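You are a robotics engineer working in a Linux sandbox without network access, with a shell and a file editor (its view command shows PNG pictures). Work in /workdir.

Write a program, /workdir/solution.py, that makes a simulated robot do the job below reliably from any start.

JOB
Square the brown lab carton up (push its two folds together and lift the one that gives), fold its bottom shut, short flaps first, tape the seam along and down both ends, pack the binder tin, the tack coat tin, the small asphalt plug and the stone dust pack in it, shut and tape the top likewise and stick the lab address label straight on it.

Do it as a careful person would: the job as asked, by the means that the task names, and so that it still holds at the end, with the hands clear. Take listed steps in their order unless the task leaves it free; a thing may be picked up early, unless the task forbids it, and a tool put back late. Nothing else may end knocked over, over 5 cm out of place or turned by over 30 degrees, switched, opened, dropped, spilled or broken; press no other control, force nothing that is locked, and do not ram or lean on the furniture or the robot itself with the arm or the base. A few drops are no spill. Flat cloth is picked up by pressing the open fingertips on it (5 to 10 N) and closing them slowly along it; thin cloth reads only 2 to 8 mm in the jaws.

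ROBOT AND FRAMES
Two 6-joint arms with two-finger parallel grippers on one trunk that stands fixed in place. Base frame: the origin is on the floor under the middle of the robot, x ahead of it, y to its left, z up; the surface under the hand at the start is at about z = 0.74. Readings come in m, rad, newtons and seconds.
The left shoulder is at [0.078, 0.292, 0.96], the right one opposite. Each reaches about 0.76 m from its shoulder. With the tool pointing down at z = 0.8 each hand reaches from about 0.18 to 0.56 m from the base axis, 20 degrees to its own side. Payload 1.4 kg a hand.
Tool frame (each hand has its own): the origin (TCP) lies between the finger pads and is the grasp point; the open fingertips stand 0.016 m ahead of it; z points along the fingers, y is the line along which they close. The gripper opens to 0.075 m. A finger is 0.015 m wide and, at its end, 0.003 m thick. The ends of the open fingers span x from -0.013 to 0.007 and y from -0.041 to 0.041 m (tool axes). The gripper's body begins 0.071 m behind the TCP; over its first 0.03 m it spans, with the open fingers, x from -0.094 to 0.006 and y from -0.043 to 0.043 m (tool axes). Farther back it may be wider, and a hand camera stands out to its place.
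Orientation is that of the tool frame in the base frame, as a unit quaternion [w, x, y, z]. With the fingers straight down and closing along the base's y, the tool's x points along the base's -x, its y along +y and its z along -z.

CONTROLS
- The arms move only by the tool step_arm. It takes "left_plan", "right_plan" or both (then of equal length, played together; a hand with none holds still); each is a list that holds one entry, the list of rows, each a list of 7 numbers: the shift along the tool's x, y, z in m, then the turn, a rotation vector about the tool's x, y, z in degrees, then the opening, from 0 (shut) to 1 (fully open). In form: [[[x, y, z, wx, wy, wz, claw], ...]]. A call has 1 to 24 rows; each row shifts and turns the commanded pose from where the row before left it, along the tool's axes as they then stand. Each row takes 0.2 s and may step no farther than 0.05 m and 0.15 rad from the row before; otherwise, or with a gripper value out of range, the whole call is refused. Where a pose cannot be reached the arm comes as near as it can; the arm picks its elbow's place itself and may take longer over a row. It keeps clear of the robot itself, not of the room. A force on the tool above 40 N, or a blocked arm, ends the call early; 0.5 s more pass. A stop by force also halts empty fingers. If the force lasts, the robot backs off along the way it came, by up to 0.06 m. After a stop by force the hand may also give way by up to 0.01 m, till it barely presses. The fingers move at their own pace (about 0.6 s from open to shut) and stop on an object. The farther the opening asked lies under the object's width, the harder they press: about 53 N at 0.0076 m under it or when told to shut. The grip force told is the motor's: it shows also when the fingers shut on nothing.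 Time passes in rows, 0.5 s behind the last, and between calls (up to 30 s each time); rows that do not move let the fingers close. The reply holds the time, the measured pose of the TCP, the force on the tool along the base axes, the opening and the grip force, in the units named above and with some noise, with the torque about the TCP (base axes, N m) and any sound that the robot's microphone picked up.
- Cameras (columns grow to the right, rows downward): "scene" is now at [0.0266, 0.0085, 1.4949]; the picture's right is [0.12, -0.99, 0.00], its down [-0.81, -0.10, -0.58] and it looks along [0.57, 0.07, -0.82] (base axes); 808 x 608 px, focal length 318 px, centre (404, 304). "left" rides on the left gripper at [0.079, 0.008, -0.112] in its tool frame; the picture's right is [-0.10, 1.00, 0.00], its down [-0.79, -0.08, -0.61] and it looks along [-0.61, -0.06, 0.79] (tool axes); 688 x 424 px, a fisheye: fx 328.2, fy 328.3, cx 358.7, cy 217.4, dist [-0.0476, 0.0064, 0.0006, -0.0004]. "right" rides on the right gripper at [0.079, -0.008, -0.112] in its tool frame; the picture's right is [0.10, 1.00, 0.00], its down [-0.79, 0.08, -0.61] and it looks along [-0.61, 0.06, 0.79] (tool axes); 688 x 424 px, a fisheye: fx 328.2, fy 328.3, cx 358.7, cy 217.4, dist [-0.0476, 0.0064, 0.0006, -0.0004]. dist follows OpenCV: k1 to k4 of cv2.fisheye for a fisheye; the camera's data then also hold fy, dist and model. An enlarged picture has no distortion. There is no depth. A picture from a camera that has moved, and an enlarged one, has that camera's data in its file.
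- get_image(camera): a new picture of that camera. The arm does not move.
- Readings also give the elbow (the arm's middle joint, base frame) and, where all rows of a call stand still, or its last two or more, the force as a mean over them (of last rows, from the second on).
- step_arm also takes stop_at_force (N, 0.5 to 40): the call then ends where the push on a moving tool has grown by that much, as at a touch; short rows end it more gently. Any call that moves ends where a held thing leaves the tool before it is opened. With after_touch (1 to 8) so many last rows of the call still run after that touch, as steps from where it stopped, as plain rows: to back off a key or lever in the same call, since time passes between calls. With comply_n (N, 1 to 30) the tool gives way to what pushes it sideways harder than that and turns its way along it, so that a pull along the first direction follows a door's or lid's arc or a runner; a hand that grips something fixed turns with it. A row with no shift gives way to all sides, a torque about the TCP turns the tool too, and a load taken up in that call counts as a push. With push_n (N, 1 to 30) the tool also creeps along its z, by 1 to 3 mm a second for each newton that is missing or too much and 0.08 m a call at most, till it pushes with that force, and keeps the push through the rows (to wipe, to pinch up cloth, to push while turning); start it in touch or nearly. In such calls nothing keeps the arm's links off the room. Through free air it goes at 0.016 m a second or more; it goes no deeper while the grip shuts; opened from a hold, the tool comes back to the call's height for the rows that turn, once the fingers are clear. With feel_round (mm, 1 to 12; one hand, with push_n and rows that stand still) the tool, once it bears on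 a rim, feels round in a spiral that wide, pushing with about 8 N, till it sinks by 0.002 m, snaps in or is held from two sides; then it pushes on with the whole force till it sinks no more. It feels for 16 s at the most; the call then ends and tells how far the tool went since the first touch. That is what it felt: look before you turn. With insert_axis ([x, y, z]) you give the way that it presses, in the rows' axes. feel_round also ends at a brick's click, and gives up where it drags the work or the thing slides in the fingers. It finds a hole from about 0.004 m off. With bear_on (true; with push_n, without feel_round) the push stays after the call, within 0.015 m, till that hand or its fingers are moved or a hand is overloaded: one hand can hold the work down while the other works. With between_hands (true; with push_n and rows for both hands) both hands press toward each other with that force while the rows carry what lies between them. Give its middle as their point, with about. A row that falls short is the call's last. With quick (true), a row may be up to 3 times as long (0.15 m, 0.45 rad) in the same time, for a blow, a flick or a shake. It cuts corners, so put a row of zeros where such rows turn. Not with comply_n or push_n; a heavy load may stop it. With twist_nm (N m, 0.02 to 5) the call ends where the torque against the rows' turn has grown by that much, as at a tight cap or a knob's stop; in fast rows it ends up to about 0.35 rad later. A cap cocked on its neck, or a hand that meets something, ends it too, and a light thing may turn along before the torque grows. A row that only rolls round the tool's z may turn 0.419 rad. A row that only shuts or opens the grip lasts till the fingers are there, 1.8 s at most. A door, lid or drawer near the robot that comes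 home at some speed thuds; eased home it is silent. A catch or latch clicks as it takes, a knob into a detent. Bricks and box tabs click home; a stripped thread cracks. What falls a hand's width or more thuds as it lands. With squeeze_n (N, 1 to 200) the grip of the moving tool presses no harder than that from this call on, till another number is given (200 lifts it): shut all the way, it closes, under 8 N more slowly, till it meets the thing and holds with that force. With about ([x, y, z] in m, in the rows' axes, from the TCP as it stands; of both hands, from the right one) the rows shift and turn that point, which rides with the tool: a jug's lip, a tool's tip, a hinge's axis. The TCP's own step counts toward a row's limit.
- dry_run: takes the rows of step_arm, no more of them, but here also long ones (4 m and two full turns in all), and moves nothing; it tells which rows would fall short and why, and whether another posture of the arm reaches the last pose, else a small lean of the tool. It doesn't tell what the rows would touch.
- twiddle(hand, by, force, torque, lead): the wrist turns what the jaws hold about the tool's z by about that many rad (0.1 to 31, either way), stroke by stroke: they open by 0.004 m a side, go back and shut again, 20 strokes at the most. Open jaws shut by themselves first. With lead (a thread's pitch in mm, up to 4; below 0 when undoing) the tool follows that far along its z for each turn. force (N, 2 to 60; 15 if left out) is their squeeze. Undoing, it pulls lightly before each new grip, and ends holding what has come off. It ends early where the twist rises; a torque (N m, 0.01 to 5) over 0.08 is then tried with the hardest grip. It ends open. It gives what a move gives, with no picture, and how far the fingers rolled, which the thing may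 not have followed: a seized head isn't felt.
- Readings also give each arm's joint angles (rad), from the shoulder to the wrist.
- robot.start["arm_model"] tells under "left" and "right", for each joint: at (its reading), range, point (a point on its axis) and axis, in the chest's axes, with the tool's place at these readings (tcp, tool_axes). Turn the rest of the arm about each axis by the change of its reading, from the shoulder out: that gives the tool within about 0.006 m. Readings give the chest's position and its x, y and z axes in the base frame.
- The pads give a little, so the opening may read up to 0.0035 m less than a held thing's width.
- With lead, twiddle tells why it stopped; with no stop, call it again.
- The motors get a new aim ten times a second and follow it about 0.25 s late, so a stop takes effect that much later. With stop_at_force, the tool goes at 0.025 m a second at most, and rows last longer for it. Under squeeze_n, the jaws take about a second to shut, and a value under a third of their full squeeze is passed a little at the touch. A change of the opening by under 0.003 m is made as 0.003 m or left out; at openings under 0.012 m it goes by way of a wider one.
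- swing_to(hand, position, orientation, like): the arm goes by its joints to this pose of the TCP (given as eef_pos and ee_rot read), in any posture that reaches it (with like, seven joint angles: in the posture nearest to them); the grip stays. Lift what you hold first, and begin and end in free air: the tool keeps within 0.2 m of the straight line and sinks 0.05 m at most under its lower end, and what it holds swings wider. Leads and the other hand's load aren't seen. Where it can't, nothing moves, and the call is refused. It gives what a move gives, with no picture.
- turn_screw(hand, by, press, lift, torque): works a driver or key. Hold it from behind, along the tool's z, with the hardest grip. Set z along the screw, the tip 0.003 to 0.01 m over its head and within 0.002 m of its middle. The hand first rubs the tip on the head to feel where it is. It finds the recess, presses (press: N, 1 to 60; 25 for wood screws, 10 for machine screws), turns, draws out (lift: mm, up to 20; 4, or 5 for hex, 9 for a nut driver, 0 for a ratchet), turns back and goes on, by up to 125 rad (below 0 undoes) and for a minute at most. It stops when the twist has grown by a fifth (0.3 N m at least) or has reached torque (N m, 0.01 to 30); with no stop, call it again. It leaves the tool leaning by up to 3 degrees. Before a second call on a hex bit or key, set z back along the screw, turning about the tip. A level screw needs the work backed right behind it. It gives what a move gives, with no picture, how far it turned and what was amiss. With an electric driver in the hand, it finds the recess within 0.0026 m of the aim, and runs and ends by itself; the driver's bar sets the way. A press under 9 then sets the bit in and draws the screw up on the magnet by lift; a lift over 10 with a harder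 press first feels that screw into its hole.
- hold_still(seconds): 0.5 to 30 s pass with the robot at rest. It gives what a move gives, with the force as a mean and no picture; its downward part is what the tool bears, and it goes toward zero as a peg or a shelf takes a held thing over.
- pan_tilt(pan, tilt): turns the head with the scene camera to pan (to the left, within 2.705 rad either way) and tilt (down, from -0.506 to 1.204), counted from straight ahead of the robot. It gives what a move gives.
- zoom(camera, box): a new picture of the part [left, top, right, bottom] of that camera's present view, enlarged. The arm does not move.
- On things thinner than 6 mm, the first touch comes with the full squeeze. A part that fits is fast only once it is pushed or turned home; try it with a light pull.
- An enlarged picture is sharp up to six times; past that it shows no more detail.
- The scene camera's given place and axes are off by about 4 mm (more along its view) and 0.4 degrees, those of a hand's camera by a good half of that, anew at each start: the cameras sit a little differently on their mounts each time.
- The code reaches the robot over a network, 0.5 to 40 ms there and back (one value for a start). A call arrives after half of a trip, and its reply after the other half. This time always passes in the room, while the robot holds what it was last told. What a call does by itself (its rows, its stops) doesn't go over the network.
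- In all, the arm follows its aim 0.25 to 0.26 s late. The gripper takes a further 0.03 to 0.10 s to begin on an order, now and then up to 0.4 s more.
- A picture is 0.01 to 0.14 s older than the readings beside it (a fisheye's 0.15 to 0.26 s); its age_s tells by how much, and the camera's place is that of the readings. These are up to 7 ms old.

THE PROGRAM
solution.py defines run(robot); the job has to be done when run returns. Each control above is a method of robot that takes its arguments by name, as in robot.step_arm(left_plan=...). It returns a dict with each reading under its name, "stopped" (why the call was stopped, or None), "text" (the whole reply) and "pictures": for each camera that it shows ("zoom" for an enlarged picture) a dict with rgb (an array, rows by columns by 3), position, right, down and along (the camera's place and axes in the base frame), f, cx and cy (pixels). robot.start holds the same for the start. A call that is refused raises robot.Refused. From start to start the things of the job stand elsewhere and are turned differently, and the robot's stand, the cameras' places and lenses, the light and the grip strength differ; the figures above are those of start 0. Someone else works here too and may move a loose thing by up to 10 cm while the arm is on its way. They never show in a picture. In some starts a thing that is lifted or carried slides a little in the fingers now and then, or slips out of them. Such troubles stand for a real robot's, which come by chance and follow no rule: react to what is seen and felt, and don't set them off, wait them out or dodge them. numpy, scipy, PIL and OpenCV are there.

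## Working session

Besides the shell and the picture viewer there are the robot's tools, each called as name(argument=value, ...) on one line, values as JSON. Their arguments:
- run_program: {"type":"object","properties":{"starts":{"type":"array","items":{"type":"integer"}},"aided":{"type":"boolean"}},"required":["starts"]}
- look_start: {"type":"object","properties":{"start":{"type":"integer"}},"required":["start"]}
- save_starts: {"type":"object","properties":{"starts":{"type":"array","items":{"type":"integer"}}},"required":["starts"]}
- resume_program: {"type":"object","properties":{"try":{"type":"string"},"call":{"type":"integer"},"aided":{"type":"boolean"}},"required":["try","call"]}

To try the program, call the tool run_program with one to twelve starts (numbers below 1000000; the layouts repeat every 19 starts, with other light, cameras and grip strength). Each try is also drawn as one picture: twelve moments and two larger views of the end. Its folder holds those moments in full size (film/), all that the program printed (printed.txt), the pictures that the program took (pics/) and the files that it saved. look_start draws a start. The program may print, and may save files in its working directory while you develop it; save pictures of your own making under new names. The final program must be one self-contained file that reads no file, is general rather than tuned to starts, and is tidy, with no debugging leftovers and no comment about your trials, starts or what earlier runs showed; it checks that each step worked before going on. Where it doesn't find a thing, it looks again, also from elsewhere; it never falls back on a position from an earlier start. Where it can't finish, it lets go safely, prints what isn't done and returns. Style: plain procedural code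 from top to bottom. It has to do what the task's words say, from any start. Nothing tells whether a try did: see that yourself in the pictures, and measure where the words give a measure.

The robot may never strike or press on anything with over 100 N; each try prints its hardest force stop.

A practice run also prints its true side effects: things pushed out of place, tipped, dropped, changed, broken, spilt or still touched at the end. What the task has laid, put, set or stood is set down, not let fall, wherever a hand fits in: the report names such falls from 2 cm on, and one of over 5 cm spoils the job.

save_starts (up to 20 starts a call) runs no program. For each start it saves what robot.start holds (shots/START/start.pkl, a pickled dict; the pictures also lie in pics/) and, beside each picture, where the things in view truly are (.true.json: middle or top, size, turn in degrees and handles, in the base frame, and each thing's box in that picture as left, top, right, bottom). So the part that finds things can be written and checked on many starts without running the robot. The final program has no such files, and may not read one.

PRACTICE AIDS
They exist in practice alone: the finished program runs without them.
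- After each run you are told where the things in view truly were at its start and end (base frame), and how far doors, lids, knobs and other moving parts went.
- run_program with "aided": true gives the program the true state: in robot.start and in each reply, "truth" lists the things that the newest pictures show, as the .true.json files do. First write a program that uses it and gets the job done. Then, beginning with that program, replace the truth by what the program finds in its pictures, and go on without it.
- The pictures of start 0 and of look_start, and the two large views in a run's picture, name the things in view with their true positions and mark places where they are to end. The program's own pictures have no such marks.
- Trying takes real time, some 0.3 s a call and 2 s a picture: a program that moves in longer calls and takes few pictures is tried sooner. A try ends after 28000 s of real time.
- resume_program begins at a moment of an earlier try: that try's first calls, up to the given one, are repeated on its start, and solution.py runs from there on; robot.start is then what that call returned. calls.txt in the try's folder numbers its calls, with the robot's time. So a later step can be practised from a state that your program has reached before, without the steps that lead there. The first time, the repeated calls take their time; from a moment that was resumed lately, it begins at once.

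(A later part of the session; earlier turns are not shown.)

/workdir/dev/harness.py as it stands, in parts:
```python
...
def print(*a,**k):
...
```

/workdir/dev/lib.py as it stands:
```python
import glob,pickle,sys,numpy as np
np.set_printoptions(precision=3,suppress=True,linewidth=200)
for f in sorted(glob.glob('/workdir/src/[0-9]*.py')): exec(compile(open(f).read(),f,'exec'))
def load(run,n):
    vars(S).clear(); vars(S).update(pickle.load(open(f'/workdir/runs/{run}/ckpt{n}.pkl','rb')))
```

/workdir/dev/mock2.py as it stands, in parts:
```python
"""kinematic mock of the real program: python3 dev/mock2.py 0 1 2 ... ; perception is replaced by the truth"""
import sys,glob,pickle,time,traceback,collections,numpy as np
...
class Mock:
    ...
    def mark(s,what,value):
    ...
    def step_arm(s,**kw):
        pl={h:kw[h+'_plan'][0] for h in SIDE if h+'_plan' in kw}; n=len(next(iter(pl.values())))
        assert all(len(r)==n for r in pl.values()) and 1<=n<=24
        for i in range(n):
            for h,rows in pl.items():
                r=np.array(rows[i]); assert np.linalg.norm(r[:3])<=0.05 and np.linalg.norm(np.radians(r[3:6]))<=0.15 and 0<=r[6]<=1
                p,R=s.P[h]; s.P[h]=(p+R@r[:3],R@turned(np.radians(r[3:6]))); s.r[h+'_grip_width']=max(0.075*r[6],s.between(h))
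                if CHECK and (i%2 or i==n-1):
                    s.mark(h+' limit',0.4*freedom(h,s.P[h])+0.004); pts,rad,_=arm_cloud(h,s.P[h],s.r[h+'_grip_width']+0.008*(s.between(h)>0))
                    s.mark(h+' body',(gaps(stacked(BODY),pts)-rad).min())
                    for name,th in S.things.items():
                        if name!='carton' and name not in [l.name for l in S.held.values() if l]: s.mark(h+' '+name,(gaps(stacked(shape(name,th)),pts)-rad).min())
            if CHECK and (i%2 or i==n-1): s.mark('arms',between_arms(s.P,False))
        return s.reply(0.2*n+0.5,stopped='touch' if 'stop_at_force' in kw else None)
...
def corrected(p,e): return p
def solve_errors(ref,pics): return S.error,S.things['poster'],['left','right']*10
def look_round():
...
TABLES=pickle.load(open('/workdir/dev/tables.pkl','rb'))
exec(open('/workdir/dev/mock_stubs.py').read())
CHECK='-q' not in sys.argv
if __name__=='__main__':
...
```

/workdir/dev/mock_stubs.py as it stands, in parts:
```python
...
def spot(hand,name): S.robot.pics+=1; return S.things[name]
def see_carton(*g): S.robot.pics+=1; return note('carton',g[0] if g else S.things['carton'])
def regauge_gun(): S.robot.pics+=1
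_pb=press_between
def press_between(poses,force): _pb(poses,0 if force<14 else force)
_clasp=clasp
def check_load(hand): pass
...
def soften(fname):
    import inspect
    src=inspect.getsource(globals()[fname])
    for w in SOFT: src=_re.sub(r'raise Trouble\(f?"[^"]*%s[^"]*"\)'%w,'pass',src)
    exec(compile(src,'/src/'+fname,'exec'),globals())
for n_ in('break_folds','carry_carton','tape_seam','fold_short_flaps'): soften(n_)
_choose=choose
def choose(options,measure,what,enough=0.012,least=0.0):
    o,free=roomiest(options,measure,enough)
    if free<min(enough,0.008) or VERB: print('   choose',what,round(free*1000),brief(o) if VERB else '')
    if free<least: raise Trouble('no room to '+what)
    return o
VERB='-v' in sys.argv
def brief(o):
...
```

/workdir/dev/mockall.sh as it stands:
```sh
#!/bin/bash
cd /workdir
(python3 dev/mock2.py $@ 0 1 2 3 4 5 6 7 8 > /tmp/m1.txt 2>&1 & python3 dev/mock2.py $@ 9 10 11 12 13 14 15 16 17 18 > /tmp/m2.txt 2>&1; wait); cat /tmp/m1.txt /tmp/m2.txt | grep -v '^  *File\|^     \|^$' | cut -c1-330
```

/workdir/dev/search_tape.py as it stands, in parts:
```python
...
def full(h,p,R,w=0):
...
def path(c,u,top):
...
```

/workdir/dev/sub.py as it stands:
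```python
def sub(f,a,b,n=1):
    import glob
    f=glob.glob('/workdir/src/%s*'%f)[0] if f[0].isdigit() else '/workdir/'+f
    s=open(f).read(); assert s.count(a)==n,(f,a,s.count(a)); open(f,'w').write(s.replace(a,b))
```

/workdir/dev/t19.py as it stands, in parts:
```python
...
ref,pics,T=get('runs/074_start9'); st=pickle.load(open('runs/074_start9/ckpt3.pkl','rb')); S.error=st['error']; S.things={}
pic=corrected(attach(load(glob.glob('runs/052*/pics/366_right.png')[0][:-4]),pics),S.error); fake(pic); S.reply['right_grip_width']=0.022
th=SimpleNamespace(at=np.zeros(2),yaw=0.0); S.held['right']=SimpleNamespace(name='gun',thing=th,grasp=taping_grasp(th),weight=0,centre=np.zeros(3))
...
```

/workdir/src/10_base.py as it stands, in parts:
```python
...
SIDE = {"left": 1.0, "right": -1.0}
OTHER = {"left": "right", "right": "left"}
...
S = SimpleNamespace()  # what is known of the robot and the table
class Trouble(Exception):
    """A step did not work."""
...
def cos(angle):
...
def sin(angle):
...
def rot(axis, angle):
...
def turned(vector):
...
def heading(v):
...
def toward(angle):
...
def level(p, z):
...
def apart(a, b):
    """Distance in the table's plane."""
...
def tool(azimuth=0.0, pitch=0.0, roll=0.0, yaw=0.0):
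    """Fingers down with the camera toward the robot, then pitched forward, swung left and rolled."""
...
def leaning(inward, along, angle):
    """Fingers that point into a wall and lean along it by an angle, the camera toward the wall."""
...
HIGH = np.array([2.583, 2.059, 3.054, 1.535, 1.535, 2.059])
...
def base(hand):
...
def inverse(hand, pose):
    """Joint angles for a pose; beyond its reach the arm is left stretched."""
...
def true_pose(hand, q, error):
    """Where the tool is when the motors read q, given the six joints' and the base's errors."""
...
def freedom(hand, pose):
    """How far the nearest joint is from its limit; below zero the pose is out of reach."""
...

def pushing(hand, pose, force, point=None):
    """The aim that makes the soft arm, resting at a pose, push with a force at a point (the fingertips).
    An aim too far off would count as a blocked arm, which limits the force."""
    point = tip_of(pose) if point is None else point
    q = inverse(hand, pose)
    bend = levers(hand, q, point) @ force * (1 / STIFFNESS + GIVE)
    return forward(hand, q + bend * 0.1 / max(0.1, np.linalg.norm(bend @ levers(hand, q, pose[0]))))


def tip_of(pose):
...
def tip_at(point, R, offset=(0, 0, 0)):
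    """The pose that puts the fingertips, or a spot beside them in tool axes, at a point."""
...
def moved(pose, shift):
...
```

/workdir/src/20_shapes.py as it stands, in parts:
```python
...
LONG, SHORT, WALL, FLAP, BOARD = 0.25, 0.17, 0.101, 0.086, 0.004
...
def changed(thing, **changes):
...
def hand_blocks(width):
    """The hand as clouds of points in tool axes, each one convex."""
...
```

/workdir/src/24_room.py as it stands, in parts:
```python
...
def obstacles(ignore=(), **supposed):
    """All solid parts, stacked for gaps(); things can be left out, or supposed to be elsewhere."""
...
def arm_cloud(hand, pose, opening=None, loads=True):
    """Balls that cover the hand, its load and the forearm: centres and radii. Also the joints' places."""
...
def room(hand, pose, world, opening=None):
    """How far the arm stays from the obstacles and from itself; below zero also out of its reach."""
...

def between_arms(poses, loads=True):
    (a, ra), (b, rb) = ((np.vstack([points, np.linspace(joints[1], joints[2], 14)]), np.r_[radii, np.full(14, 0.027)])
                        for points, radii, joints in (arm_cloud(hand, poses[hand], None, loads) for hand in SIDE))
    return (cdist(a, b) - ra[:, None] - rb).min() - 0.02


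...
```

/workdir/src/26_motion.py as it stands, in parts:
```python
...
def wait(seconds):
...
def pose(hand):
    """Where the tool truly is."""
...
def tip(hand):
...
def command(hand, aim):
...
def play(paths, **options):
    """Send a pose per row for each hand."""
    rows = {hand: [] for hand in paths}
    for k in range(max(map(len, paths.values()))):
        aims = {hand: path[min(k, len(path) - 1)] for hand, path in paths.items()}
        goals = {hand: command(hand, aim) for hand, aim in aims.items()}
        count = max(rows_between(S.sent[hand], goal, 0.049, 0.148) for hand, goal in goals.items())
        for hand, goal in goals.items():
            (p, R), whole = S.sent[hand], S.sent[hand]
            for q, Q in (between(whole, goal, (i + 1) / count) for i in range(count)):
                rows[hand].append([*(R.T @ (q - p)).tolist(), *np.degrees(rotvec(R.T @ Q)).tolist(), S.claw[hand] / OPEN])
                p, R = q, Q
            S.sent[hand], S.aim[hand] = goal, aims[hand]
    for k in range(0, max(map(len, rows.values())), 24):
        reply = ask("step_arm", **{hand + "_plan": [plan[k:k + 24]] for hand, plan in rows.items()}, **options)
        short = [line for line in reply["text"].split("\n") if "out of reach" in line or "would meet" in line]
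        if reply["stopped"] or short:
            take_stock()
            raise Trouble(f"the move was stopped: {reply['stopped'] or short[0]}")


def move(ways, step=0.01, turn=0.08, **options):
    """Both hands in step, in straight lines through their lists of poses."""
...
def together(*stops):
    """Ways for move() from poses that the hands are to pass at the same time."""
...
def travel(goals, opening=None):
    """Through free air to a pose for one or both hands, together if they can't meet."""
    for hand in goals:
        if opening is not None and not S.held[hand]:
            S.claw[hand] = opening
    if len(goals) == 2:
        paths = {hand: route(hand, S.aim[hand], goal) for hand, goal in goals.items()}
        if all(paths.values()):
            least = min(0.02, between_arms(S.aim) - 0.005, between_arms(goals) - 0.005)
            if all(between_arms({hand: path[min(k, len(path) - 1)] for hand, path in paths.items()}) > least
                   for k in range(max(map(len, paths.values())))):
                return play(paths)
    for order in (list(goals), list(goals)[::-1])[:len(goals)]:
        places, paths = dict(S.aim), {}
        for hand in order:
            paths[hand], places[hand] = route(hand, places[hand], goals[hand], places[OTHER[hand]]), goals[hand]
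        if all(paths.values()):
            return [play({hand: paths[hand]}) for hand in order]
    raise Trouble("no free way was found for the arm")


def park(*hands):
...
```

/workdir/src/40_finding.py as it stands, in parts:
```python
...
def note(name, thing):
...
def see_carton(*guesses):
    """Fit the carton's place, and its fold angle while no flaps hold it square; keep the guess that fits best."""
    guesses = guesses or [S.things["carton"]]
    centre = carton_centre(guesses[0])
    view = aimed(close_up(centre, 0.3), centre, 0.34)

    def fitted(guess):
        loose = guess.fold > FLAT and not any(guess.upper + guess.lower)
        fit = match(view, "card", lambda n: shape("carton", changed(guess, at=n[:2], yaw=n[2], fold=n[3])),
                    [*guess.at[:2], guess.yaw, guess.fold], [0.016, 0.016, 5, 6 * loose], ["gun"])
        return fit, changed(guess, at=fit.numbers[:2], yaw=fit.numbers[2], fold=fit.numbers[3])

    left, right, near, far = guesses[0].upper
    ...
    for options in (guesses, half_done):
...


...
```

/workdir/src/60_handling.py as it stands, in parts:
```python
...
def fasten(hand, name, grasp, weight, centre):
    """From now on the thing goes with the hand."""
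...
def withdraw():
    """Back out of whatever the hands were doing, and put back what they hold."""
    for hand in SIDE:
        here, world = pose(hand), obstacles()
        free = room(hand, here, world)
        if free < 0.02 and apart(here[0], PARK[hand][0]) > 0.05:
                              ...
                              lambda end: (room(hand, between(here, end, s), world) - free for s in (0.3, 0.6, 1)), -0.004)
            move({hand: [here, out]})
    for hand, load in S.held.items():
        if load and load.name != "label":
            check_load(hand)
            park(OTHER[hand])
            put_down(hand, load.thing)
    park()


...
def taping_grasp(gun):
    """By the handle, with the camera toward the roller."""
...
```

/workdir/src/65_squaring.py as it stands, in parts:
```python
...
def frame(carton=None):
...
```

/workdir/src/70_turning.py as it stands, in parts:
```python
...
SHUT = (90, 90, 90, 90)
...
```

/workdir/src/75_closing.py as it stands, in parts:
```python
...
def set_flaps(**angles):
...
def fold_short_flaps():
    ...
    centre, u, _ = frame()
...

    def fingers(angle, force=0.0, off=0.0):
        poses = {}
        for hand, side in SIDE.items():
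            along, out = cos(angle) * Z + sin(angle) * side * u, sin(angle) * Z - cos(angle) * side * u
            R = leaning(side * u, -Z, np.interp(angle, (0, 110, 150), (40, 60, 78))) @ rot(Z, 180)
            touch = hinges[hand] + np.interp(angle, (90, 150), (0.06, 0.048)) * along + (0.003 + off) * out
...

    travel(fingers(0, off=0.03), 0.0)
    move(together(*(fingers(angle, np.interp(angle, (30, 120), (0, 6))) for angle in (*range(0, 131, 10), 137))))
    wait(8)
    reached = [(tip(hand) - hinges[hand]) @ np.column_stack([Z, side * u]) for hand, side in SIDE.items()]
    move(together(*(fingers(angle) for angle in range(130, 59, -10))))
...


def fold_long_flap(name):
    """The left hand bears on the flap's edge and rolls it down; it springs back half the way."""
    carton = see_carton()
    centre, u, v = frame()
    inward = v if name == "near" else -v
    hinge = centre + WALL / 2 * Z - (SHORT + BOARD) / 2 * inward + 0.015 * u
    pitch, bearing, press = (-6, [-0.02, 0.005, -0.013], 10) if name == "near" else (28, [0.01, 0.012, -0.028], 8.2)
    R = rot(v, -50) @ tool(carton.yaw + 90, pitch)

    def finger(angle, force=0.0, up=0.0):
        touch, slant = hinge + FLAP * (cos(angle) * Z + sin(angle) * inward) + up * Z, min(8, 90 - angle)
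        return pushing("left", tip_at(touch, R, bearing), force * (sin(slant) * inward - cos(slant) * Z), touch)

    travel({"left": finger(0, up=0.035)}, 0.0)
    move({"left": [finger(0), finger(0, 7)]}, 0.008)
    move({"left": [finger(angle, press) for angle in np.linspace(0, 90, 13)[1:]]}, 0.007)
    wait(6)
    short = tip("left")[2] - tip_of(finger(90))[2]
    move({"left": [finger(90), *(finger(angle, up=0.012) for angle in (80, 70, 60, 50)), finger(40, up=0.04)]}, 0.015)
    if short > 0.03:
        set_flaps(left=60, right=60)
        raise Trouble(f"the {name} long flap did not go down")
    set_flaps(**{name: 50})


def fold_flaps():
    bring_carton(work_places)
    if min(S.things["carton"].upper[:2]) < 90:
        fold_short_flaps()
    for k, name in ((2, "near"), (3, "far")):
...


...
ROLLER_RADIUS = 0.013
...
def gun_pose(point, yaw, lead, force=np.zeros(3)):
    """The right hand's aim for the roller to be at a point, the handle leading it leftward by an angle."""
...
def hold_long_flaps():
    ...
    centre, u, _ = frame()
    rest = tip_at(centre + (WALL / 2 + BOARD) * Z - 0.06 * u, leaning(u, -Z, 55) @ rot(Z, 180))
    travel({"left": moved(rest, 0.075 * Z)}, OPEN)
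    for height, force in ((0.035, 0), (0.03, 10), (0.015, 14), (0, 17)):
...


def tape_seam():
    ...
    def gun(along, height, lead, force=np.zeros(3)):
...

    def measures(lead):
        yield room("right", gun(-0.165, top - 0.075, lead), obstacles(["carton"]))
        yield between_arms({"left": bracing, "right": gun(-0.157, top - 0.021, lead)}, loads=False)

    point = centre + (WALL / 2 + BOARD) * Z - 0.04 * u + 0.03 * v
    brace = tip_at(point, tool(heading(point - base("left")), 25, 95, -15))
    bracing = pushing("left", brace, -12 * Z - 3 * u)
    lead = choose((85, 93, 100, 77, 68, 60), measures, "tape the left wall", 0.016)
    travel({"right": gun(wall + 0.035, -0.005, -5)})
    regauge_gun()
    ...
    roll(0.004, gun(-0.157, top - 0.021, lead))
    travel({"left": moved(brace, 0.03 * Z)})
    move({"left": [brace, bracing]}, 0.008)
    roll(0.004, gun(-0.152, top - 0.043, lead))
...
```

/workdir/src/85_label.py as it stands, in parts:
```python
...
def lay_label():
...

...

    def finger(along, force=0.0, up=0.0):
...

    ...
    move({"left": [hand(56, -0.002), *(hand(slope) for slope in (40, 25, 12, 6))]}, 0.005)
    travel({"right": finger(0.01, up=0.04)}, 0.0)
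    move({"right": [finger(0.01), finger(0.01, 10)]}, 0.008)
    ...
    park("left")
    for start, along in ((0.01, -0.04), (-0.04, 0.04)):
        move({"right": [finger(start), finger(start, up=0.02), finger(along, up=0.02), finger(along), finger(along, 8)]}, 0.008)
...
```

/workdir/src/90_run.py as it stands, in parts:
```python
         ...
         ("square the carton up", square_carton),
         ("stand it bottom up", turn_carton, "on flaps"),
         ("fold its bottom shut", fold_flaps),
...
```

```bash
cd /workdir; cat > /tmp/p.py <<'EOF'
import sys,re; sys.path.insert(0,'dev')
from sub import sub
s=open('src/75_closing.py').read()
a,b=s.index('def fold_long_flap'),s.index('def fold_flaps')
s=s[:a]+'''def fold_long_flap(name):
    """Both hands bear on the flap's edge and roll it down; it springs back half the way."""
    carton = see_carton()
    centre, u, v = frame()
    inward = v if name == "near" else -v
    hinge = centre + WALL / 2 * Z - (SHORT + BOARD) / 2 * inward
    pitch, bearing = (-6, np.array([-0.02, 0.005, -0.013])) if name == "near" else (28, np.array([0.01, 0.012, -0.028]))

    def fingers(angle, force=0.0, up=0.0):
        poses, slant = {}, min(8, 90 - angle)
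        for hand, side in SIDE.items():
            touch = hinge + FLAP * (cos(angle) * Z + sin(angle) * inward) + up * Z - 0.055 * side * u
            rest = tip_at(touch, rot(v, -50 * side) @ tool(carton.yaw + 90, pitch), bearing * (1, side, 1))
            poses[hand] = pushing(hand, rest, force * (sin(slant) * inward - cos(slant) * Z), touch)
        return poses

    travel(fingers(0, up=0.035), 0.0)
    move(together(fingers(0), fingers(0, 6)), 0.008)
    move(together(*(fingers(angle, 8) for angle in np.linspace(0, 90, 13)[1:])), 0.007)
    wait(6)
    short = min(tip(hand)[2] - tip_of(flat)[2] for hand, flat in fingers(90).items())
    move(together(fingers(90), *(fingers(angle, up=0.012) for angle in (80, 70, 60, 50)), fingers(40, up=0.04)), 0.015)
    if short > 0.025:
        set_flaps(left=60, right=60)
        raise Trouble(f"the {name} long flap did not go down")
    set_flaps(**{name: 50})


'''+s[b:]
open('src/75_closing.py','w').write(s)
sub('75','''    rest = tip_at(centre + (WALL / 2 + BOARD) * Z - 0.06 * u, leaning(u, -Z, 55) @ rot(Z, 180))
''','''    rest = choose([tip_at(centre + (WALL / 2 + BOARD) * Z - back * u, leaning(u, -Z, lean) @ rot(Z, 180))
                   for back, lean in ((0.06, 55), (0.07, 50), (0.075, 44))],
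                  lambda rest: [freedom("left", moved(rest, 0.075 * Z))], "hold the long flaps", 0.03)
''')
sub('24','''def between_arms(poses, loads=True):
    (a, ra), (b, rb) = ((np.vstack([points, np.linspace(joints[1], joints[2], 14)]), np.r_[radii, np.full(14, 0.027)])
                        for points, radii, joints in (arm_cloud(hand, poses[hand], None, loads) for hand in SIDE))
''','''def between_arms(aims, loads=True):
    """The robot goes by the commanded poses when it keeps its arms apart."""
    (a, ra), (b, rb) = ((np.vstack([points, np.linspace(joints[1], joints[2], 14)]), np.r_[radii, np.full(14, 0.027)])
                        for points, radii, joints in (arm_cloud(hand, command(hand, aims[hand]), None, loads) for hand in SIDE))
''')
sub('60','''    for hand in SIDE:
        here, world = pose(hand), obstacles()
''','''    for hand in sorted(SIDE, key=lambda hand: bool(S.held[hand])):
        here, world = pose(hand), obstacles()
''')
sub('60','''            move({hand: [here, out]})
    for hand, load in S.held.items():
        if load and load.name != "label":
            check_load(hand)
            park(OTHER[hand])
''','''            move({hand: [here, out]})
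        if S.held[OTHER[hand]]:
            park(hand)
    for hand, load in S.held.items():
        if load and load.name != "label":
            check_load(hand)
''')
sub('40','''    """Fit the carton's place, and its fold angle while no flaps hold it square; keep the guess that fits best."""''',
'''    """Fit the carton's place, and its fold angle while no flaps hold it square; keep the guess that fits best.
    With one end shut its outline is the same any way up, so the first guess and an unchanged place count more."""''')
sub('40','''        return fit, changed(guess''','''        fit.score *= (1.04 if guess is guesses[0] else 1) * (0.9 if apart(fit.numbers, guess.at) > 0.025 else 1)
        return fit, changed(guess''')
p='dev/mock2.py'; s=open(p).read()
s=s.replace("def solve_errors(ref,pics): return S.error,","""def noisy():
    if not NOISE: return S.error
    g=S.robot.rng; e=dict(S.error)
    for h in SIDE: e[h]=np.r_[np.radians(g.uniform(-1,1,6)*[0.7,1.2,0.7,6,4,4.5]),g.uniform(-1,1,3)*[0.016,0.005,0.006],np.zeros(6)]
    return e
NOISE=next((int(a[2:]) for a in sys.argv if a.startswith('-n')),0)
def solve_errors(ref,pics): return noisy(),""")
s=s.replace("M.n=n;","M.n=n; M.rng=np.random.default_rng(n+100*NOISE);")
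s=s.replace("s.mark(h+' limit',0.4*freedom(h,s.P[h])+0.004); pts,rad,_=arm_cloud(h,s.P[h],","pts,rad,_=arm_cloud(h,s.P[h] if not NOISE else true_pose(h,inverse(h,s.P[h]),S.error[h]),")
s=s.replace("s.mark('arms',between_arms(s.P,False))","s.mark('arms',raw_arms(s.P,False))")
s=s.replace("if name!='carton' and name not in","if name!='carton' and not(NOISE and any(f.name in('take','take_label','drag_item') for f in traceback.extract_stack()) and name!='feeder') and name not in")
s=s.replace("CHECK='-q'","""import inspect
exec(inspect.getsource(between_arms).replace('between_arms','raw_arms').replace('command(hand, aims[hand])','aims[hand]'))
_play=play
def play(paths,**k):
    for h,p in paths.items():
        for a in p[::2]+p[-1:]: S.robot.mark(h+' limit',0.1*freedom(h,a)+0.004)
    return _play(paths,**k)
CHECK='-q'""")
open(p,'w').write(s)
p='dev/mock_stubs.py'; s=open(p).read()
s=s.replace("def see_carton(*g): S.robot.pics+=1; return note('carton',g[0] if g else S.things['carton'])","""def see_carton(*g):
    S.robot.pics+=1; c=g[0] if g else S.things['carton']
    if NOISE and not getattr(c,'shaken',None)==tuple(c.at): c=changed(c,at=c.at+S.robot.rng.uniform(-0.008,0.008,2),yaw=c.yaw+S.robot.rng.uniform(-2.2,2.2)); c.shaken=tuple(c.at)
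    return note('carton',c)""")
open(p,'w').write(s)
EOF
python3 /tmp/p.py; tail -4 dev/mock2.py; time dev/mockall.sh -n1
```

```text
    M=Mock(n); M.n=n; M.rng=np.random.default_rng(n+100*NOISE); t0=time.process_time()
    try: run(M)
    except Exception: print(''.join(traceback.format_exc().splitlines(True)[-7:]))
    print(f"== {n}: t={M.r['time']:.0f} calls={M.calls} pics={M.pics} cpu={time.process_time()-t0:.1f}",'; '.join(f'{a} {b} {v*1000:.0f}' for (a,b),v in M.low.items() if v<0.003))
== 0: t=1139 calls=475 pics=102 cpu=20.2 fold_flaps/bring_carton right limit -28; fold_flaps/fold_short_flaps right limit -12; fold_flaps right limit 2; fold_flaps/fold_long_flap right limit -1; tape_seam/roll arms -13; pack right limit -30; pack/bring_carton right limit -28
   choose put the stone dust pack down 7 
== 1: t=1096 calls=455 pics=101 cpu=19.7 bring_carton/carry_carton left feeder 2; fold_flaps/bring_carton right limit -23; fold_flaps/fold_short_flaps right limit -7; fold_flaps/fold_short_flaps arms -8; tape_seam/roll arms -5; pack right limit -25; pack/bring_carton right limit -23; stick_label/lay_label arms 1
== 2: t=1079 calls=447 pics=97 cpu=20.9 turn_carton/carry_carton right limit 2; fold_flaps/fold_short_flaps right limit -3; tape_seam/roll arms 0; pack right limit -16; pack/bring_carton right limit -14; fold_flaps/bring_carton right limit -14
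== 3: t=1092 calls=458 pics=99 cpu=20.8 turn_carton/carry_carton right body -3; fold_flaps/bring_carton right limit -29; fold_flaps/fold_short_flaps right limit -5; fold_flaps/fold_short_flaps arms -3; tape_seam/roll arms 2; pack right limit -33; pack/bring_carton right limit -29
== 4: t=1089 calls=451 pics=99 cpu=20.5 bring_carton/carry_carton left feeder 2; fold_flaps/bring_carton right limit -20; fold_flaps/fold_short_flaps right limit 1; tape_seam/roll arms -6; pack right limit -22; pack/bring_carton right limit -20
== 5: t=1066 calls=444 pics=96 cpu=17.4 turn_carton/carry_carton right limit 2; fold_flaps/bring_carton right limit -31; fold_flaps/fold_short_flaps right limit -12; fold_flaps/fold_short_flaps arms 1; fold_flaps right limit 2; fold_flaps/fold_long_flap right limit -1; pack right limit -34; pack/bring_carton right limit -31
== 6: t=1095 calls=453 pics=99 cpu=20.3 drag_flat_carton right limit -3; fold_flaps/bring_carton right limit -23; fold_flaps/fold_short_flaps right limit 1; fold_flaps/fold_short_flaps arms -7; tape_seam/roll arms -13; pack right limit -26; pack/bring_carton right limit -23
== 7: t=1118 calls=469 pics=100 cpu=20.2 turn_carton/carry_carton right limit 2; bring_carton/carry_carton left feeder -2; fold_flaps/bring_carton right limit -27; fold_flaps/fold_short_flaps right limit -16; fold_flaps/fold_short_flaps arms -6; fold_flaps right limit -1; fold_flaps/fold_long_flap right limit -6; pack/bring_cart
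== 8: t=1111 calls=465 pics=99 cpu=17.5 fold_flaps/bring_carton right limit -28; fold_flaps/fold_short_flaps right limit -8; fold_flaps/fold_short_flaps arms -4; fold_flaps/fold_long_flap right limit 2; tape_seam/roll arms -11; pack right limit -31; pack/bring_carton right limit -28; stick_label/take_label left feeder 1
== 9: t=1087 calls=452 pics=99 cpu=18.9 fold_flaps/bring_carton right limit -16; fold_flaps/fold_short_flaps right limit -6; tape_seam/roll arms -7; pack right limit -18; pack/bring_carton right limit -16
== 10: t=1100 calls=457 pics=98 cpu=18.7 turn_carton/carry_carton right limit 1; fold_flaps/bring_carton right limit -31; fold_flaps/fold_short_flaps right limit -13; fold_flaps right limit 0; fold_flaps/fold_long_flap right limit -3; pack right limit -33; pack/bring_carton right limit -31; stick_label/lay_label arms -2
== 11: t=1107 calls=460 pics=100 cpu=19.1 bring_carton/carry_carton right limit 2; fold_flaps/bring_carton right limit -27; fold_flaps/fold_short_flaps right limit -12; fold_flaps/fold_short_flaps arms -6; fold_flaps/fold_long_flap right limit -1; pack/bring_carton right limit -27; pack right limit -29; stick_label/lay_label arm
== 12: t=1089 calls=453 pics=99 cpu=24.9 turn_carton/carry_carton right limit 2; tape_seam/roll arms 0; pack right limit -17; pack/bring_carton right limit -14; fold_flaps/bring_carton right limit -14
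== 13: t=1091 calls=452 pics=98 cpu=19.9 turn_carton/carry_carton left limit 3; fold_flaps/bring_carton right limit -20; fold_flaps/fold_short_flaps right limit -14; fold_flaps right limit -1; fold_flaps/fold_long_flap right limit -5; pack right limit -23; pack/bring_carton right limit -20
   choose tape the left wall 0 
   choose tape the left wall 4 
   choose carry the carton 5 
== 14: t=1105 calls=457 pics=99 cpu=20.3 fold_flaps/bring_carton right limit -14; fold_flaps/fold_short_flaps right limit -8; fold_flaps/fold_short_flaps arms -6; fold_flaps/fold_long_flap right limit 1; pack/bring_carton right limit -14; pack right limit -16
== 15: t=1108 calls=458 pics=101 cpu=21.2 fold_flaps/bring_carton right limit -17; fold_flaps/fold_short_flaps right limit -1; fold_flaps/fold_short_flaps arms -0; pack right limit -19; pack/bring_carton right limit -17; move_item/drag_item left feeder -19; stick_label/lay_label arms -4
== 16: t=1074 calls=449 pics=98 cpu=18.0 turn_carton/carry_carton right limit 2; fold_flaps/fold_short_flaps right limit 1; fold_flaps/fold_short_flaps arms 2; pack right limit -16; pack/bring_carton right limit -14; fold_flaps/bring_carton right limit -14; stick_label/lay_label arms -10
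   choose carry the carton 6 
== 17: t=1093 calls=449 pics=97 cpu=23.0 turn_carton/carry_carton right limit 2; bring_carton/carry_carton left feeder 0; fold_flaps/bring_carton right limit -29; fold_flaps/fold_short_flaps right limit -22; fold_flaps right limit -8; fold_flaps/fold_long_flap right limit -13; move_item/put_down left label 2; pack right limit -3
== 18: t=1078 calls=447 pics=97 cpu=22.6 turn_carton/carry_carton right limit -0; fold_flaps/fold_short_flaps right limit 1; fold_flaps/fold_short_flaps arms 1; tape_seam/roll arms -4; pack right limit -20; pack/bring_carton right limit -18; fold_flaps/bring_carton right limit -18; stick_label/lay_label arms -1
real	3m29.340s
user	6m22.403s
sys	0m3.153s
```

```bash
cd /workdir; python3 - <<'EOF'
p='dev/mock2.py'; s=open(p).read()
s=s.replace("""        for a in p[::2]+p[-1:]: S.robot.mark(h+' limit',0.1*freedom(h,a)+0.004)
""","""        for a in p[::2]+p[-1:]: S.robot.mark(h+' limit',0.1*freedom(h,a)+0.004)
        if '-l' in sys.argv:
            f=[freedom(h,a) for a in p]; i=int(np.argmin(f))
            if f[i]<-0.02: print('  limit',h,'%.2f'%f[i],i,len(p),p[i][0],inverse(h,p[i]),[(x.name,x.lineno) for x in traceback.extract_stack() if '/src/' in x.filename][2:5])
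""")
open(p,'w').write(s)
EOF
python3 dev/mock2.py -q -l -n1 17 | cut -c1-200 | head -24
```

```text
  limit right -0.02 38 39 [ 0.385 -0.206  0.915] [-0.2    0.74   1.669  1.462  0.903  1.237] [('carry_carton', 41), ('move', 89)]
  limit right -0.26 22 23 [ 0.389 -0.291  0.999] [-0.264  0.374  1.423  1.683  0.821 -2.019] [('fold_short_flaps', 15), ('travel', 130)]
  limit right -0.23 0 30 [ 0.388 -0.281  0.999] [-0.236  0.355  1.448  1.649  0.83  -1.98 ] [('fold_short_flaps', 16), ('move', 89)]
  limit right -0.17 13 14 [ 0.278 -0.185  1.055] [-0.019  0.107  1.672  1.588  0.856 -0.207] [('fold_long_flap', 50), ('travel', 130)]
  limit right -0.14 0 10 [ 0.278 -0.185  1.048] [-0.019  0.106  1.7    1.56   0.856 -0.207] [('fold_long_flap', 51), ('move', 89)]
  limit right -0.14 11 12 [ 0.333 -0.183  1.04 ] [-0.01   0.318  1.473  1.565  0.857 -0.194] [('fold_long_flap', 55), ('move', 89)]
  limit right -0.12 0 13 [ 0.338 -0.211  1.037] [-0.087  0.281  1.49   1.542  0.793 -0.182] [('park', 143), ('travel', 130)]
  limit right -0.35 18 19 [ 0.366 -0.115  0.995] [ 0.584  0.697  0.853  1.815  0.138 -1.028] [('travel', 136)]
  limit right -0.30 0 7 [ 0.365 -0.115  0.984] [ 0.584  0.678  0.929  1.758  0.138 -1.027] [('move', 89)]
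  limit right -0.06 0 1 [ 0.352 -0.121  0.92 ] [ 0.59   0.643  1.254  1.513  0.141 -1.023] [('settle', 116), ('move', 89)]
  limit right -0.10 0 1 [ 0.345 -0.126  0.924] [ 0.59   0.643  1.256  1.55   0.14  -1.023] [('settle', 116), ('move', 89)]
  limit right -0.13 0 1 [ 0.339 -0.131  0.927] [ 0.59   0.642  1.257  1.585  0.14  -1.023] [('settle', 116), ('move', 89)]
  limit right -0.17 0 1 [ 0.332 -0.135  0.931] [ 0.59   0.641  1.259  1.619  0.139 -1.024] [('settle', 116), ('move', 89)]
  limit right -0.11 0 6 [ 0.335 -0.132  0.92 ] [ 0.592  0.64   1.294  1.559  0.14  -1.021] [('move', 89)]
  limit right -0.35 13 14 [ 0.366 -0.115  0.995] [ 0.584  0.697  0.853  1.815  0.138 -1.028] [('move', 89)]
  limit right -0.33 0 21 [ 0.376 -0.141  1.   ] [ 0.508  0.656  0.893  1.789  0.132 -0.981] [('bring_carton', 108), ('park', 143), ('travel', 136)]
  limit right -0.35 7 8 [ 0.366 -0.115  0.995] [ 0.584  0.697  0.853  1.815  0.138 -1.028] [('travel', 136)]
  limit right -0.30 0 7 [ 0.365 -0.115  0.984] [ 0.584  0.678  0.929  1.758  0.138 -1.027] [('move', 89)]
  limit right -0.06 0 1 [ 0.352 -0.121  0.92 ] [ 0.59   0.643  1.254  1.513  0.141 -1.023] [('settle', 116), ('move', 89)]
  limit right -0.10 0 1 [ 0.345 -0.126  0.924] [ 0.59   0.643  1.256  1.55   0.14  -1.023] [('settle', 116), ('move', 89)]
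  limit right -0.13 0 1 [ 0.339 -0.131  0.927] [ 0.59   0.642  1.257  1.585  0.14  -1.023] [('settle', 116), ('move', 89)]
  limit right -0.17 0 1 [ 0.332 -0.135  0.931] [ 0.59   0.641  1.259  1.619  0.139 -1.024] [('settle', 116), ('move', 89)]
  limit right -0.11 0 6 [ 0.335 -0.132  0.92 ] [ 0.592  0.64   1.294  1.559  0.14  -1.021] [('move', 89)]
  limit right -0.35 10 11 [ 0.366 -0.115  0.995] [ 0.584  0.697  0.853  1.815  0.138 -1.028] [('move', 89)]
```

```bash
cd /workdir; cat > /tmp/p.py <<'EOF'
import sys,re; sys.path.insert(0,'dev')
from sub import sub
sub('10','''def pushing(hand, pose, force, point=None):''','''def eased(hand, pose):
    """Where the wrist can't bend far enough for a pose, the fingers' pitch gives way and their place stays."""
    p, R = pose
    for _ in range(6):
        q = inverse(hand, (p - S.error[hand][6:9], R)) - S.error[hand][:6]
        if q[3] < HIGH[3] - 0.025:
            break
        R = turned(0.65 * (q[3] - HIGH[3] + 0.03) * np.array([np.sin(q[0]), -np.cos(q[0]), 0])) @ R
    return p, R


def pushing(hand, pose, force, point=None):''')
sub('10','''    point = tip_of(pose) if point is None else point
    q = inverse(hand, pose)
''','''    point = tip_of(pose) if point is None else point
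    q = inverse(hand, eased(hand, pose))
''')
sub('26','''        aims = {hand: path[min(k, len(path) - 1)] for hand, path in paths.items()}
''','''        aims = {hand: eased(hand, path[min(k, len(path) - 1)]) for hand, path in paths.items()}
''')
sub('26','''    for hand in goals:
        if opening is not None''','''    goals = {hand: eased(hand, goal) for hand, goal in goals.items()}
    for hand in goals:
        if opening is not None''')
sub('75','(-6, np.array','(-2, np.array')
p='dev/mock2.py'; s=open(p).read()
s=s.replace("0.1*freedom(h,a)+0.004","0.1*freedom(h,eased(h,a))+0.004").replace("f=[freedom(h,a) for a in p]","f=[freedom(h,eased(h,a)) for a in p]")
s=s.replace("            if CHECK and (i%2 or i==n-1): s.mark('arms',raw_arms(s.P,False))","""            if CHECK and (i%2 or i==n-1):
                d=raw_arms(s.P,False); fr=[x for x in traceback.extract_stack() if '/src/' in x.filename]
                s.mark('arms'+(' L%d %s'%(fr[2].lineno if fr[2].name!='stick_label' else fr[3].lineno,nearest(s.P)) if d<0.003 else ''),d)""")
s=s.replace("import inspect\n","""import inspect
def nearest(P):
    cl=[]
    for hand in SIDE:
        points,radii,joints=arm_cloud(hand,P[hand],None,False)
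        names=sum([[nm]*len(b) for nm,b in zip(('f','f','plate','b1','b2','cam','stalk'),hand_blocks(0.0))],[])+['fore']*8+['wr']*2+['up']*14
        cl.append((np.vstack([points,np.linspace(joints[1],joints[2],14)]),np.r_[radii,np.full(14,0.027)],names))
    (a,ra,na),(b,rb,nb)=cl; D=cdist(a,b)-ra[:,None]-rb; i,j=np.unravel_index(D.argmin(),D.shape); return na[i]+'-'+nb[j]
""")
open(p,'w').write(s)
EOF
python3 /tmp/p.py; (python3 dev/mock2.py -n1 0 1 16 > /tmp/m1.txt & python3 dev/mock2.py -n1 6 14 17 > /tmp/m2.txt; wait); cat /tmp/m1.txt /tmp/m2.txt | cut -c1-500; grep -n "roll(\|move(" src/75_closing.py | cut -c1-110 | sed -n '9,32p'
```

```text
== 0: t=1143 calls=475 pics=102 cpu=24.6 tape_seam/roll arms L19 plate-b1 -5; tape_seam/roll arms L19 plate-plate -13
   choose put the stone dust pack down 7 
== 1: t=1100 calls=455 pics=101 cpu=24.3 bring_carton/carry_carton left feeder 2; fold_flaps/fold_short_flaps arms L19 plate-f -8; tape_seam/roll arms L19 plate-b1 -5; stick_label/lay_label arms L92 f-f 1; stick_label/lay_label arms L92 plate-f 1; stick_label/lay_label arms L93 f-f 1
== 16: t=1077 calls=449 pics=98 cpu=22.8 fold_flaps/fold_short_flaps arms L19 f-b1 2; stick_label/lay_label arms L92 f-f -7; stick_label/lay_label arms L93 f-f -10; stick_label/lay_label arms L94 f-f -6
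== 6: t=1086 calls=449 pics=98 cpu=29.6 drag_flat_carton right limit -3; fold_flaps/fold_short_flaps arms L19 plate-f -7; fold_flaps/fold_short_flaps arms L19 f-f 2; tape_seam/roll arms L19 plate-plate -13
   choose tape the left wall 0 
   choose carry the carton 6 
   choose tape the left wall 4 
   choose carry the carton 5 
== 14: t=1106 calls=456 pics=99 cpu=25.4 fold_flaps/fold_short_flaps arms L19 plate-f -6; fold_flaps/fold_short_flaps arms L19 f-f 2
   choose carry the carton 6 
== 17: t=1094 calls=444 pics=97 cpu=29.7 bring_carton/carry_carton left feeder 0; fold_flaps/fold_short_flaps right limit -0; move_item/put_down left label 2
118:        move({"right": list(stops)}, step, 0.05)
132:    roll(0.006, gun(wall, -0.005, -5, -4 * u))
133:    roll(0.004, gun(wall, 0.035, -5, 0.5 * Z - 4 * u), gun(wall - 0.004, top + 0.003, -5, 0.5 * Z - 1.5 * 
134:    roll(0.005, gun(0.118, top + 0.008, -5))
135:    roll(0.005, gun(0.118, top, -5, -8 * Z))
136:    roll(0.006, gun(0.02, top, -5, -9 * Z - u))
140:    move({"left": [moved(rest, 0.01 * Z), moved(rest, 0.06 * Z - 0.05 * u)]}, 0.012)
142:    roll(0.008, gun(-0.04, top, 35, -8 * Z - u))
143:    roll(0.008, gun(-0.105, top, min(lead, 85), -6 * Z))
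144:    roll(0.004, gun(-0.15, top - 0.003, lead, -3.5 * Z))
145:    roll(0.004, gun(-0.157, top - 0.021, lead))
147:    move({"left": [brace, bracing]}, 0.008)
148:    roll(0.004, gun(-0.152, top - 0.043, lead))
149:    roll(0.004, gun(0.003 - wall, top - 0.043, lead, 6 * u - 0.5 * Z))
150:    roll(0.004, gun(0.003 - wall, top - 0.071, lead, 6 * u - 0.5 * Z))
151:    roll(0.006, gun(-0.165, top - 0.075, lead))
152:    move({"left": [moved(brace, 0.03 * Z)]})
154:    roll(0.012, gun(-0.175, 0.01, 35), gun(-0.17, 0.11, 22))
155:    roll(0.03, gun(0.1, 0.11, 0))
```

```bash
cd /workdir; cat > /tmp/a.py <<'EOF'
exec(open('/workdir/dev/lib.py').read())
load('083_start104',12); S.reply={'right_grip_width':0.022}; S.claw={'left':0.0,'right':0.022}
g=S.things['gun']; gr=taping_grasp(g); fasten('right','gun',gr,4.9,level(g.at,gr[0][2])+0.01*toward(g.yaw))
top=WALL/2+BOARD+ROLLER_RADIUS; wall=LONG/2+BOARD+ROLLER_RADIUS
for stance in('on flaps','upright'):
  c=note('carton',changed(S.things['carton'],at=np.array((.405,-.16)),yaw=-90,stance=stance,upper=SHUT)); centre,u,v=frame()
  for lead in(77,85):
    G=[gun_pose(centre-0.157*u+(top-0.021)*Z,-90,lead),gun_pose(centre+(0.003-wall)*u+(top-0.043)*Z,-90,lead,6*u)]
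    out=[]
    for back,across,pitch,yaw,roll in product((0.04,0.06,0.08,0.1),(0.03,0.05,0.0,-0.03),(15,25,35,45),(-15,0,-30),(95,)):
        point=centre+(WALL/2+BOARD)*Z-back*u+across*v; b=tip_at(point,tool(heading(point-base('left')),pitch,roll,yaw)); P=pushing('left',b,-12*Z-3*u)
        m=[min(between_arms({'left':l,'right':r},False) for l in(moved(b,0.03*Z),P) for r in G),min(between_arms({'left':b,'right':r}) for r in G)+0.01,0.4*freedom('left',moved(b,0.03*Z))]
        out.append((round(1000*min(m)),back,across,pitch,yaw,[round(1000*x) for x in m],round(1000*np.linalg.norm(P[0]-b[0]))))
    print(stance,lead,[o for o in out if o[1:5]==(0.04,0.03,25,-15)]); [print('   ',o) for o in sorted(out,reverse=True)[:5]]
EOF
python3 /tmp/a.py
```

```text
on flaps 77 [(-18, 0.04, 0.03, 25, -15, [-18, 4, 106], 95)]
    (1, 0.04, 0.05, 35, 0, [3, 1, 166], 96)
    (-1, 0.04, 0.03, 35, -15, [4, -1, 141], 96)
    (-1, 0.04, 0.0, 25, 0, [-1, 8, 139], 95)
    (-1, 0.04, 0.0, 25, -15, [-1, -1, 141], 95)
    (-2, 0.04, -0.03, 35, -15, [8, -2, 141], 96)
on flaps 85 [(-1, 0.04, 0.03, 25, -15, [-1, 14, 106], 95)]
    (18, 0.04, 0.0, 25, 0, [18, 19, 139], 95)
    (17, 0.06, -0.03, 15, 0, [17, 19, 110], 83)
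    (15, 0.04, -0.03, 25, 0, [15, 18, 167], 95)
    (12, 0.04, 0.05, 35, 0, [17, 12, 166], 96)
    (7, 0.06, 0.0, 25, 0, [25, 7, 163], 95)
upright 77 [(10, 0.04, 0.03, 25, -15, [21, 10, 141], 96)]
    (20, 0.04, 0.05, 25, 0, [20, 20, 145], 96)
    (11, 0.04, 0.05, 25, -15, [14, 11, 141], 96)
    (11, 0.04, -0.03, 15, -15, [26, 11, 141], 95)
    (10, 0.04, 0.03, 25, -15, [21, 10, 141], 96)
    (10, 0.04, 0.0, 25, 0, [10, 10, 180], 96)
upright 85 [(17, 0.04, 0.03, 25, -15, [41, 17, 141], 96)]
    (28, 0.04, 0.05, 25, 0, [40, 28, 145], 96)
    (27, 0.06, 0.05, 15, 0, [27, 29, 75], 96)
    (25, 0.04, 0.05, 25, -15, [36, 25, 141], 96)
    (25, 0.04, 0.03, 15, -15, [25, 29, 76], 95)
    (23, 0.06, 0.05, 15, -15, [23, 25, 78], 95)
```

```bash
cd /workdir; cat > /tmp/p.py <<'EOF'
import sys,re; sys.path.insert(0,'dev')
from sub import sub
sub('75','''    def measures(lead):
        yield room("right", gun(-0.165, top - 0.075, lead), obstacles(["carton"]))
        yield between_arms({"left": bracing, "right": gun(-0.157, top - 0.021, lead)}, loads=False)

    point = centre + (WALL / 2 + BOARD) * Z - 0.04 * u + 0.03 * v
    brace = tip_at(point, tool(heading(point - base("left")), 25, 95, -15))
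    bracing = pushing("left", brace, -12 * Z - 3 * u)
    lead = choose((85, 93, 100, 77, 68, 60), measures, "tape the left wall", 0.016)
''','''    def brace(across, up=0.0, force=0.0):
        point = centre + (WALL / 2 + BOARD + up) * Z - 0.04 * u + across * v
        return pushing("left", tip_at(point, tool(heading(point - base("left")), 25, 95)), -force * (Z + u / 4))

    def measures(option):
        lead, across = option
        yield room("right", gun(-0.165, top - 0.075, lead), obstacles(["carton"]))
        for left in (brace(across, 0.03), brace(across, 0, 12)):
            yield between_arms({"left": left, "right": gun(-0.157, top - 0.021, lead)}, loads=False)
        yield between_arms({"left": brace(across), "right": gun(-0.15, top - 0.021, lead)}) + 0.01

    lead, across = choose(product((85, 92, 77, 100, 68), (0.04, -0.035)), measures, "tape the left wall", 0.012)
    halfway = choose((0.02, 0.03, 0.04, 0.05), lambda along: [between_arms(
        {"left": S.aim["left"], "right": gun(along, top, -5, -9 * Z - u)}, loads=False)], "tape the seam", -0.004, -0.012)
''')
sub('75','gun(0.02, top, -5, -9 * Z - u))\n    if','gun(halfway, top, -5, -9 * Z - u))\n    if')
sub('75','''    travel({"left": moved(brace, 0.03 * Z)})
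    move({"left": [brace, bracing]}, 0.008)''','''    travel({"left": brace(across, 0.03)})
    move({"left": [brace(across), brace(across, 0, 12)]}, 0.008)''')
sub('75','move({"left": [moved(brace, 0.03 * Z)]})','move({"left": [brace(across, 0.03)]})')
sub('75','''    def fingers(angle, force=0.0, off=0.0):
        poses = {}''','''    def fingers(angle, force=0.0, off=0.0, steep=78):
        poses = {}''')
sub('75','(40, 60, 78)','(40, 60, steep)')
sub('75','''    travel(fingers(0, off=0.03), 0.0)
    move(together(*(fingers(angle, np.interp(angle, (30, 120), (0, 6))) for angle in (*range(0, 131, 10), 137))))
''','''    travel(fingers(0, off=0.03), 0.0)
    steep = choose((78, 74, 70), lambda steep: [between_arms(fingers(137, 6, 0, steep))], "fold the short flaps", -0.004, -0.012)
    move(together(*(fingers(angle, np.interp(angle, (30, 120), (0, 6)), 0, steep) for angle in (*range(0, 131, 10), 137))))
''')
s=open('src/85_label.py').read(); s=s.replace('finger(0.01','finger(0.02').replace('((0.01, -0.04)','((0.02, -0.04)'); open('src/85_label.py','w').write(s)
p='dev/mock_stubs.py'; s=open(p).read(); s=s.replace("if free<min(enough,0.008) or VERB","if free<min(enough,0.008) or VERB or 'left wall' in what and NOISE").replace("brief(o) if VERB else ''","brief(o) if VERB or 'left wall' in what else ''"); open(p,'w').write(s)
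EOF
python3 /tmp/p.py; dev/mockall.sh -n2 | sed 's/calls=.*cpu=[0-9.]*//; s/   choose tape the left wall/ T/' | tr '\n' ' ' | sed 's/== /\n/g'
```

```text
   choose slide the small asphalt plug -30      way, R = choose(product(ways, [tool(radial, pitch, roll) for pitch, roll in product((20, 32, 40), (90, -90))]), Trouble: no room to slide the small asphalt plug 
0: t=89    T 22 [92 -0.035]    choose put the stone dust pack down 6   T 6 [85 0.04] 
1: t=1111  bring_carton/carry_carton left feeder 2; fold_flaps/fold_short_flaps arms L20 plate-f -6; fold_flaps/fold_short_flaps arms L20 f-f 1; move_item/drag_item left feeder -3  T 19 [85 -0.035]  T 16 [77 0.04] 
2: t=1094  bring_carton/carry_carton left feeder 3; fold_flaps/fold_short_flaps arms L20 f-plate -5; stick_label/lay_label arms L93 f-f 3  T 13 [85 -0.035]  T 10 [77 0.04] 
3: t=1075  tape_seam/roll arms L19 plate-b1 -6  T 16 [85 -0.035]  T 16 [77 0.04] 
4: t=1114  bring_carton/carry_carton left feeder 2  T 6 [92 -0.035]  T -3 [77 -0.035]     s.mark(h+' body',(gaps(stacked(BODY),pts)-rad).min())     ~~~~~~^^^^^^^^^^^^^^^^^^^^^^^^^^^^^^^^^^^^^^^^^^^^^^^ Trouble: no room to tape the left wall 
5: t=861  tape_seam/roll arms L19 plate-plate -10  T 23 [92 0.04]  T 10 [77 0.04] 
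6: t=1085  fold_flaps/fold_short_flaps arms L20 plate-f -5; fold_flaps/fold_short_flaps arms L20 f-f -0; tape_seam/roll arms L19 plate-b1 -13  T 31 [92 0.04]  T 11 [77 0.04] 
7: t=1123  bring_carton/carry_carton left feeder -2; fold_flaps/fold_short_flaps arms L20 f-plate -1  T 19 [92 0.04]  T 11 [77 0.04] 
8: t=1120  fold_flaps/fold_short_flaps arms L20 plate-plate -7; fold_flaps/fold_short_flaps arms L20 f-f -4; stick_label/take_label left feeder -1  T 20 [92 -0.035]  T 8 [85 -0.035] 
9: t=1101  tape_seam/roll arms L19 plate-b1 -6; tape_seam/roll arms L19 b2-fore 1  T 17 [92 0.04]  T 19 [85 0.04] 
10: t=1076    T 14 [85 0.04]  T 19 [85 0.04] 
11: t=1090    T 19 [92 0.04]  T 17 [77 0.04] 
12: t=1091  fold_flaps/fold_short_flaps arms L20 f-plate 1  T 14 [85 -0.035]  T 11 [85 0.04] 
13: t=1097    T 15 [85 0.04]    choose carry the carton 7   T 4 [77 0.04]    choose carry the carton 5  
14: t=1090  fold_flaps/fold_short_flaps arms L20 plate-plate 2  T 17 [92 -0.035]  T 16 [85 0.04] 
15: t=1115  fold_flaps/fold_short_flaps right limit -0; fold_flaps/fold_short_flaps arms L20 plate-plate -6; fold_flaps/fold_short_flaps arms L20 f-f -2; move_item/drag_item left feeder -19  T 26 [85 -0.035]  T 18 [85 0.04] 
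16: t=1079  fold_flaps/fold_short_flaps arms L20 f-plate -7; stick_label/lay_label arms L92 f-f -0; stick_label/lay_label arms L93 f-f -4; stick_label/lay_label arms L94 f-f -1  T 23 [92 -0.035]  T 11 [77 0.04]    choose carry the carton 6  
17: t=1070  fold_flaps/fold_short_flaps arms L20 plate-plate -11; fold_flaps/fold_short_flaps arms L20 f-f -1; bring_carton/carry_carton left feeder 1; move_item/put_down left label 3; stick_label/lay_label arms L93 f-f 1  T 12 [92 -0.035]  T 11 [77 0.04] 
18: t=1105  fold_flaps/fold_short_flaps arms L20 f-plate 2 
```

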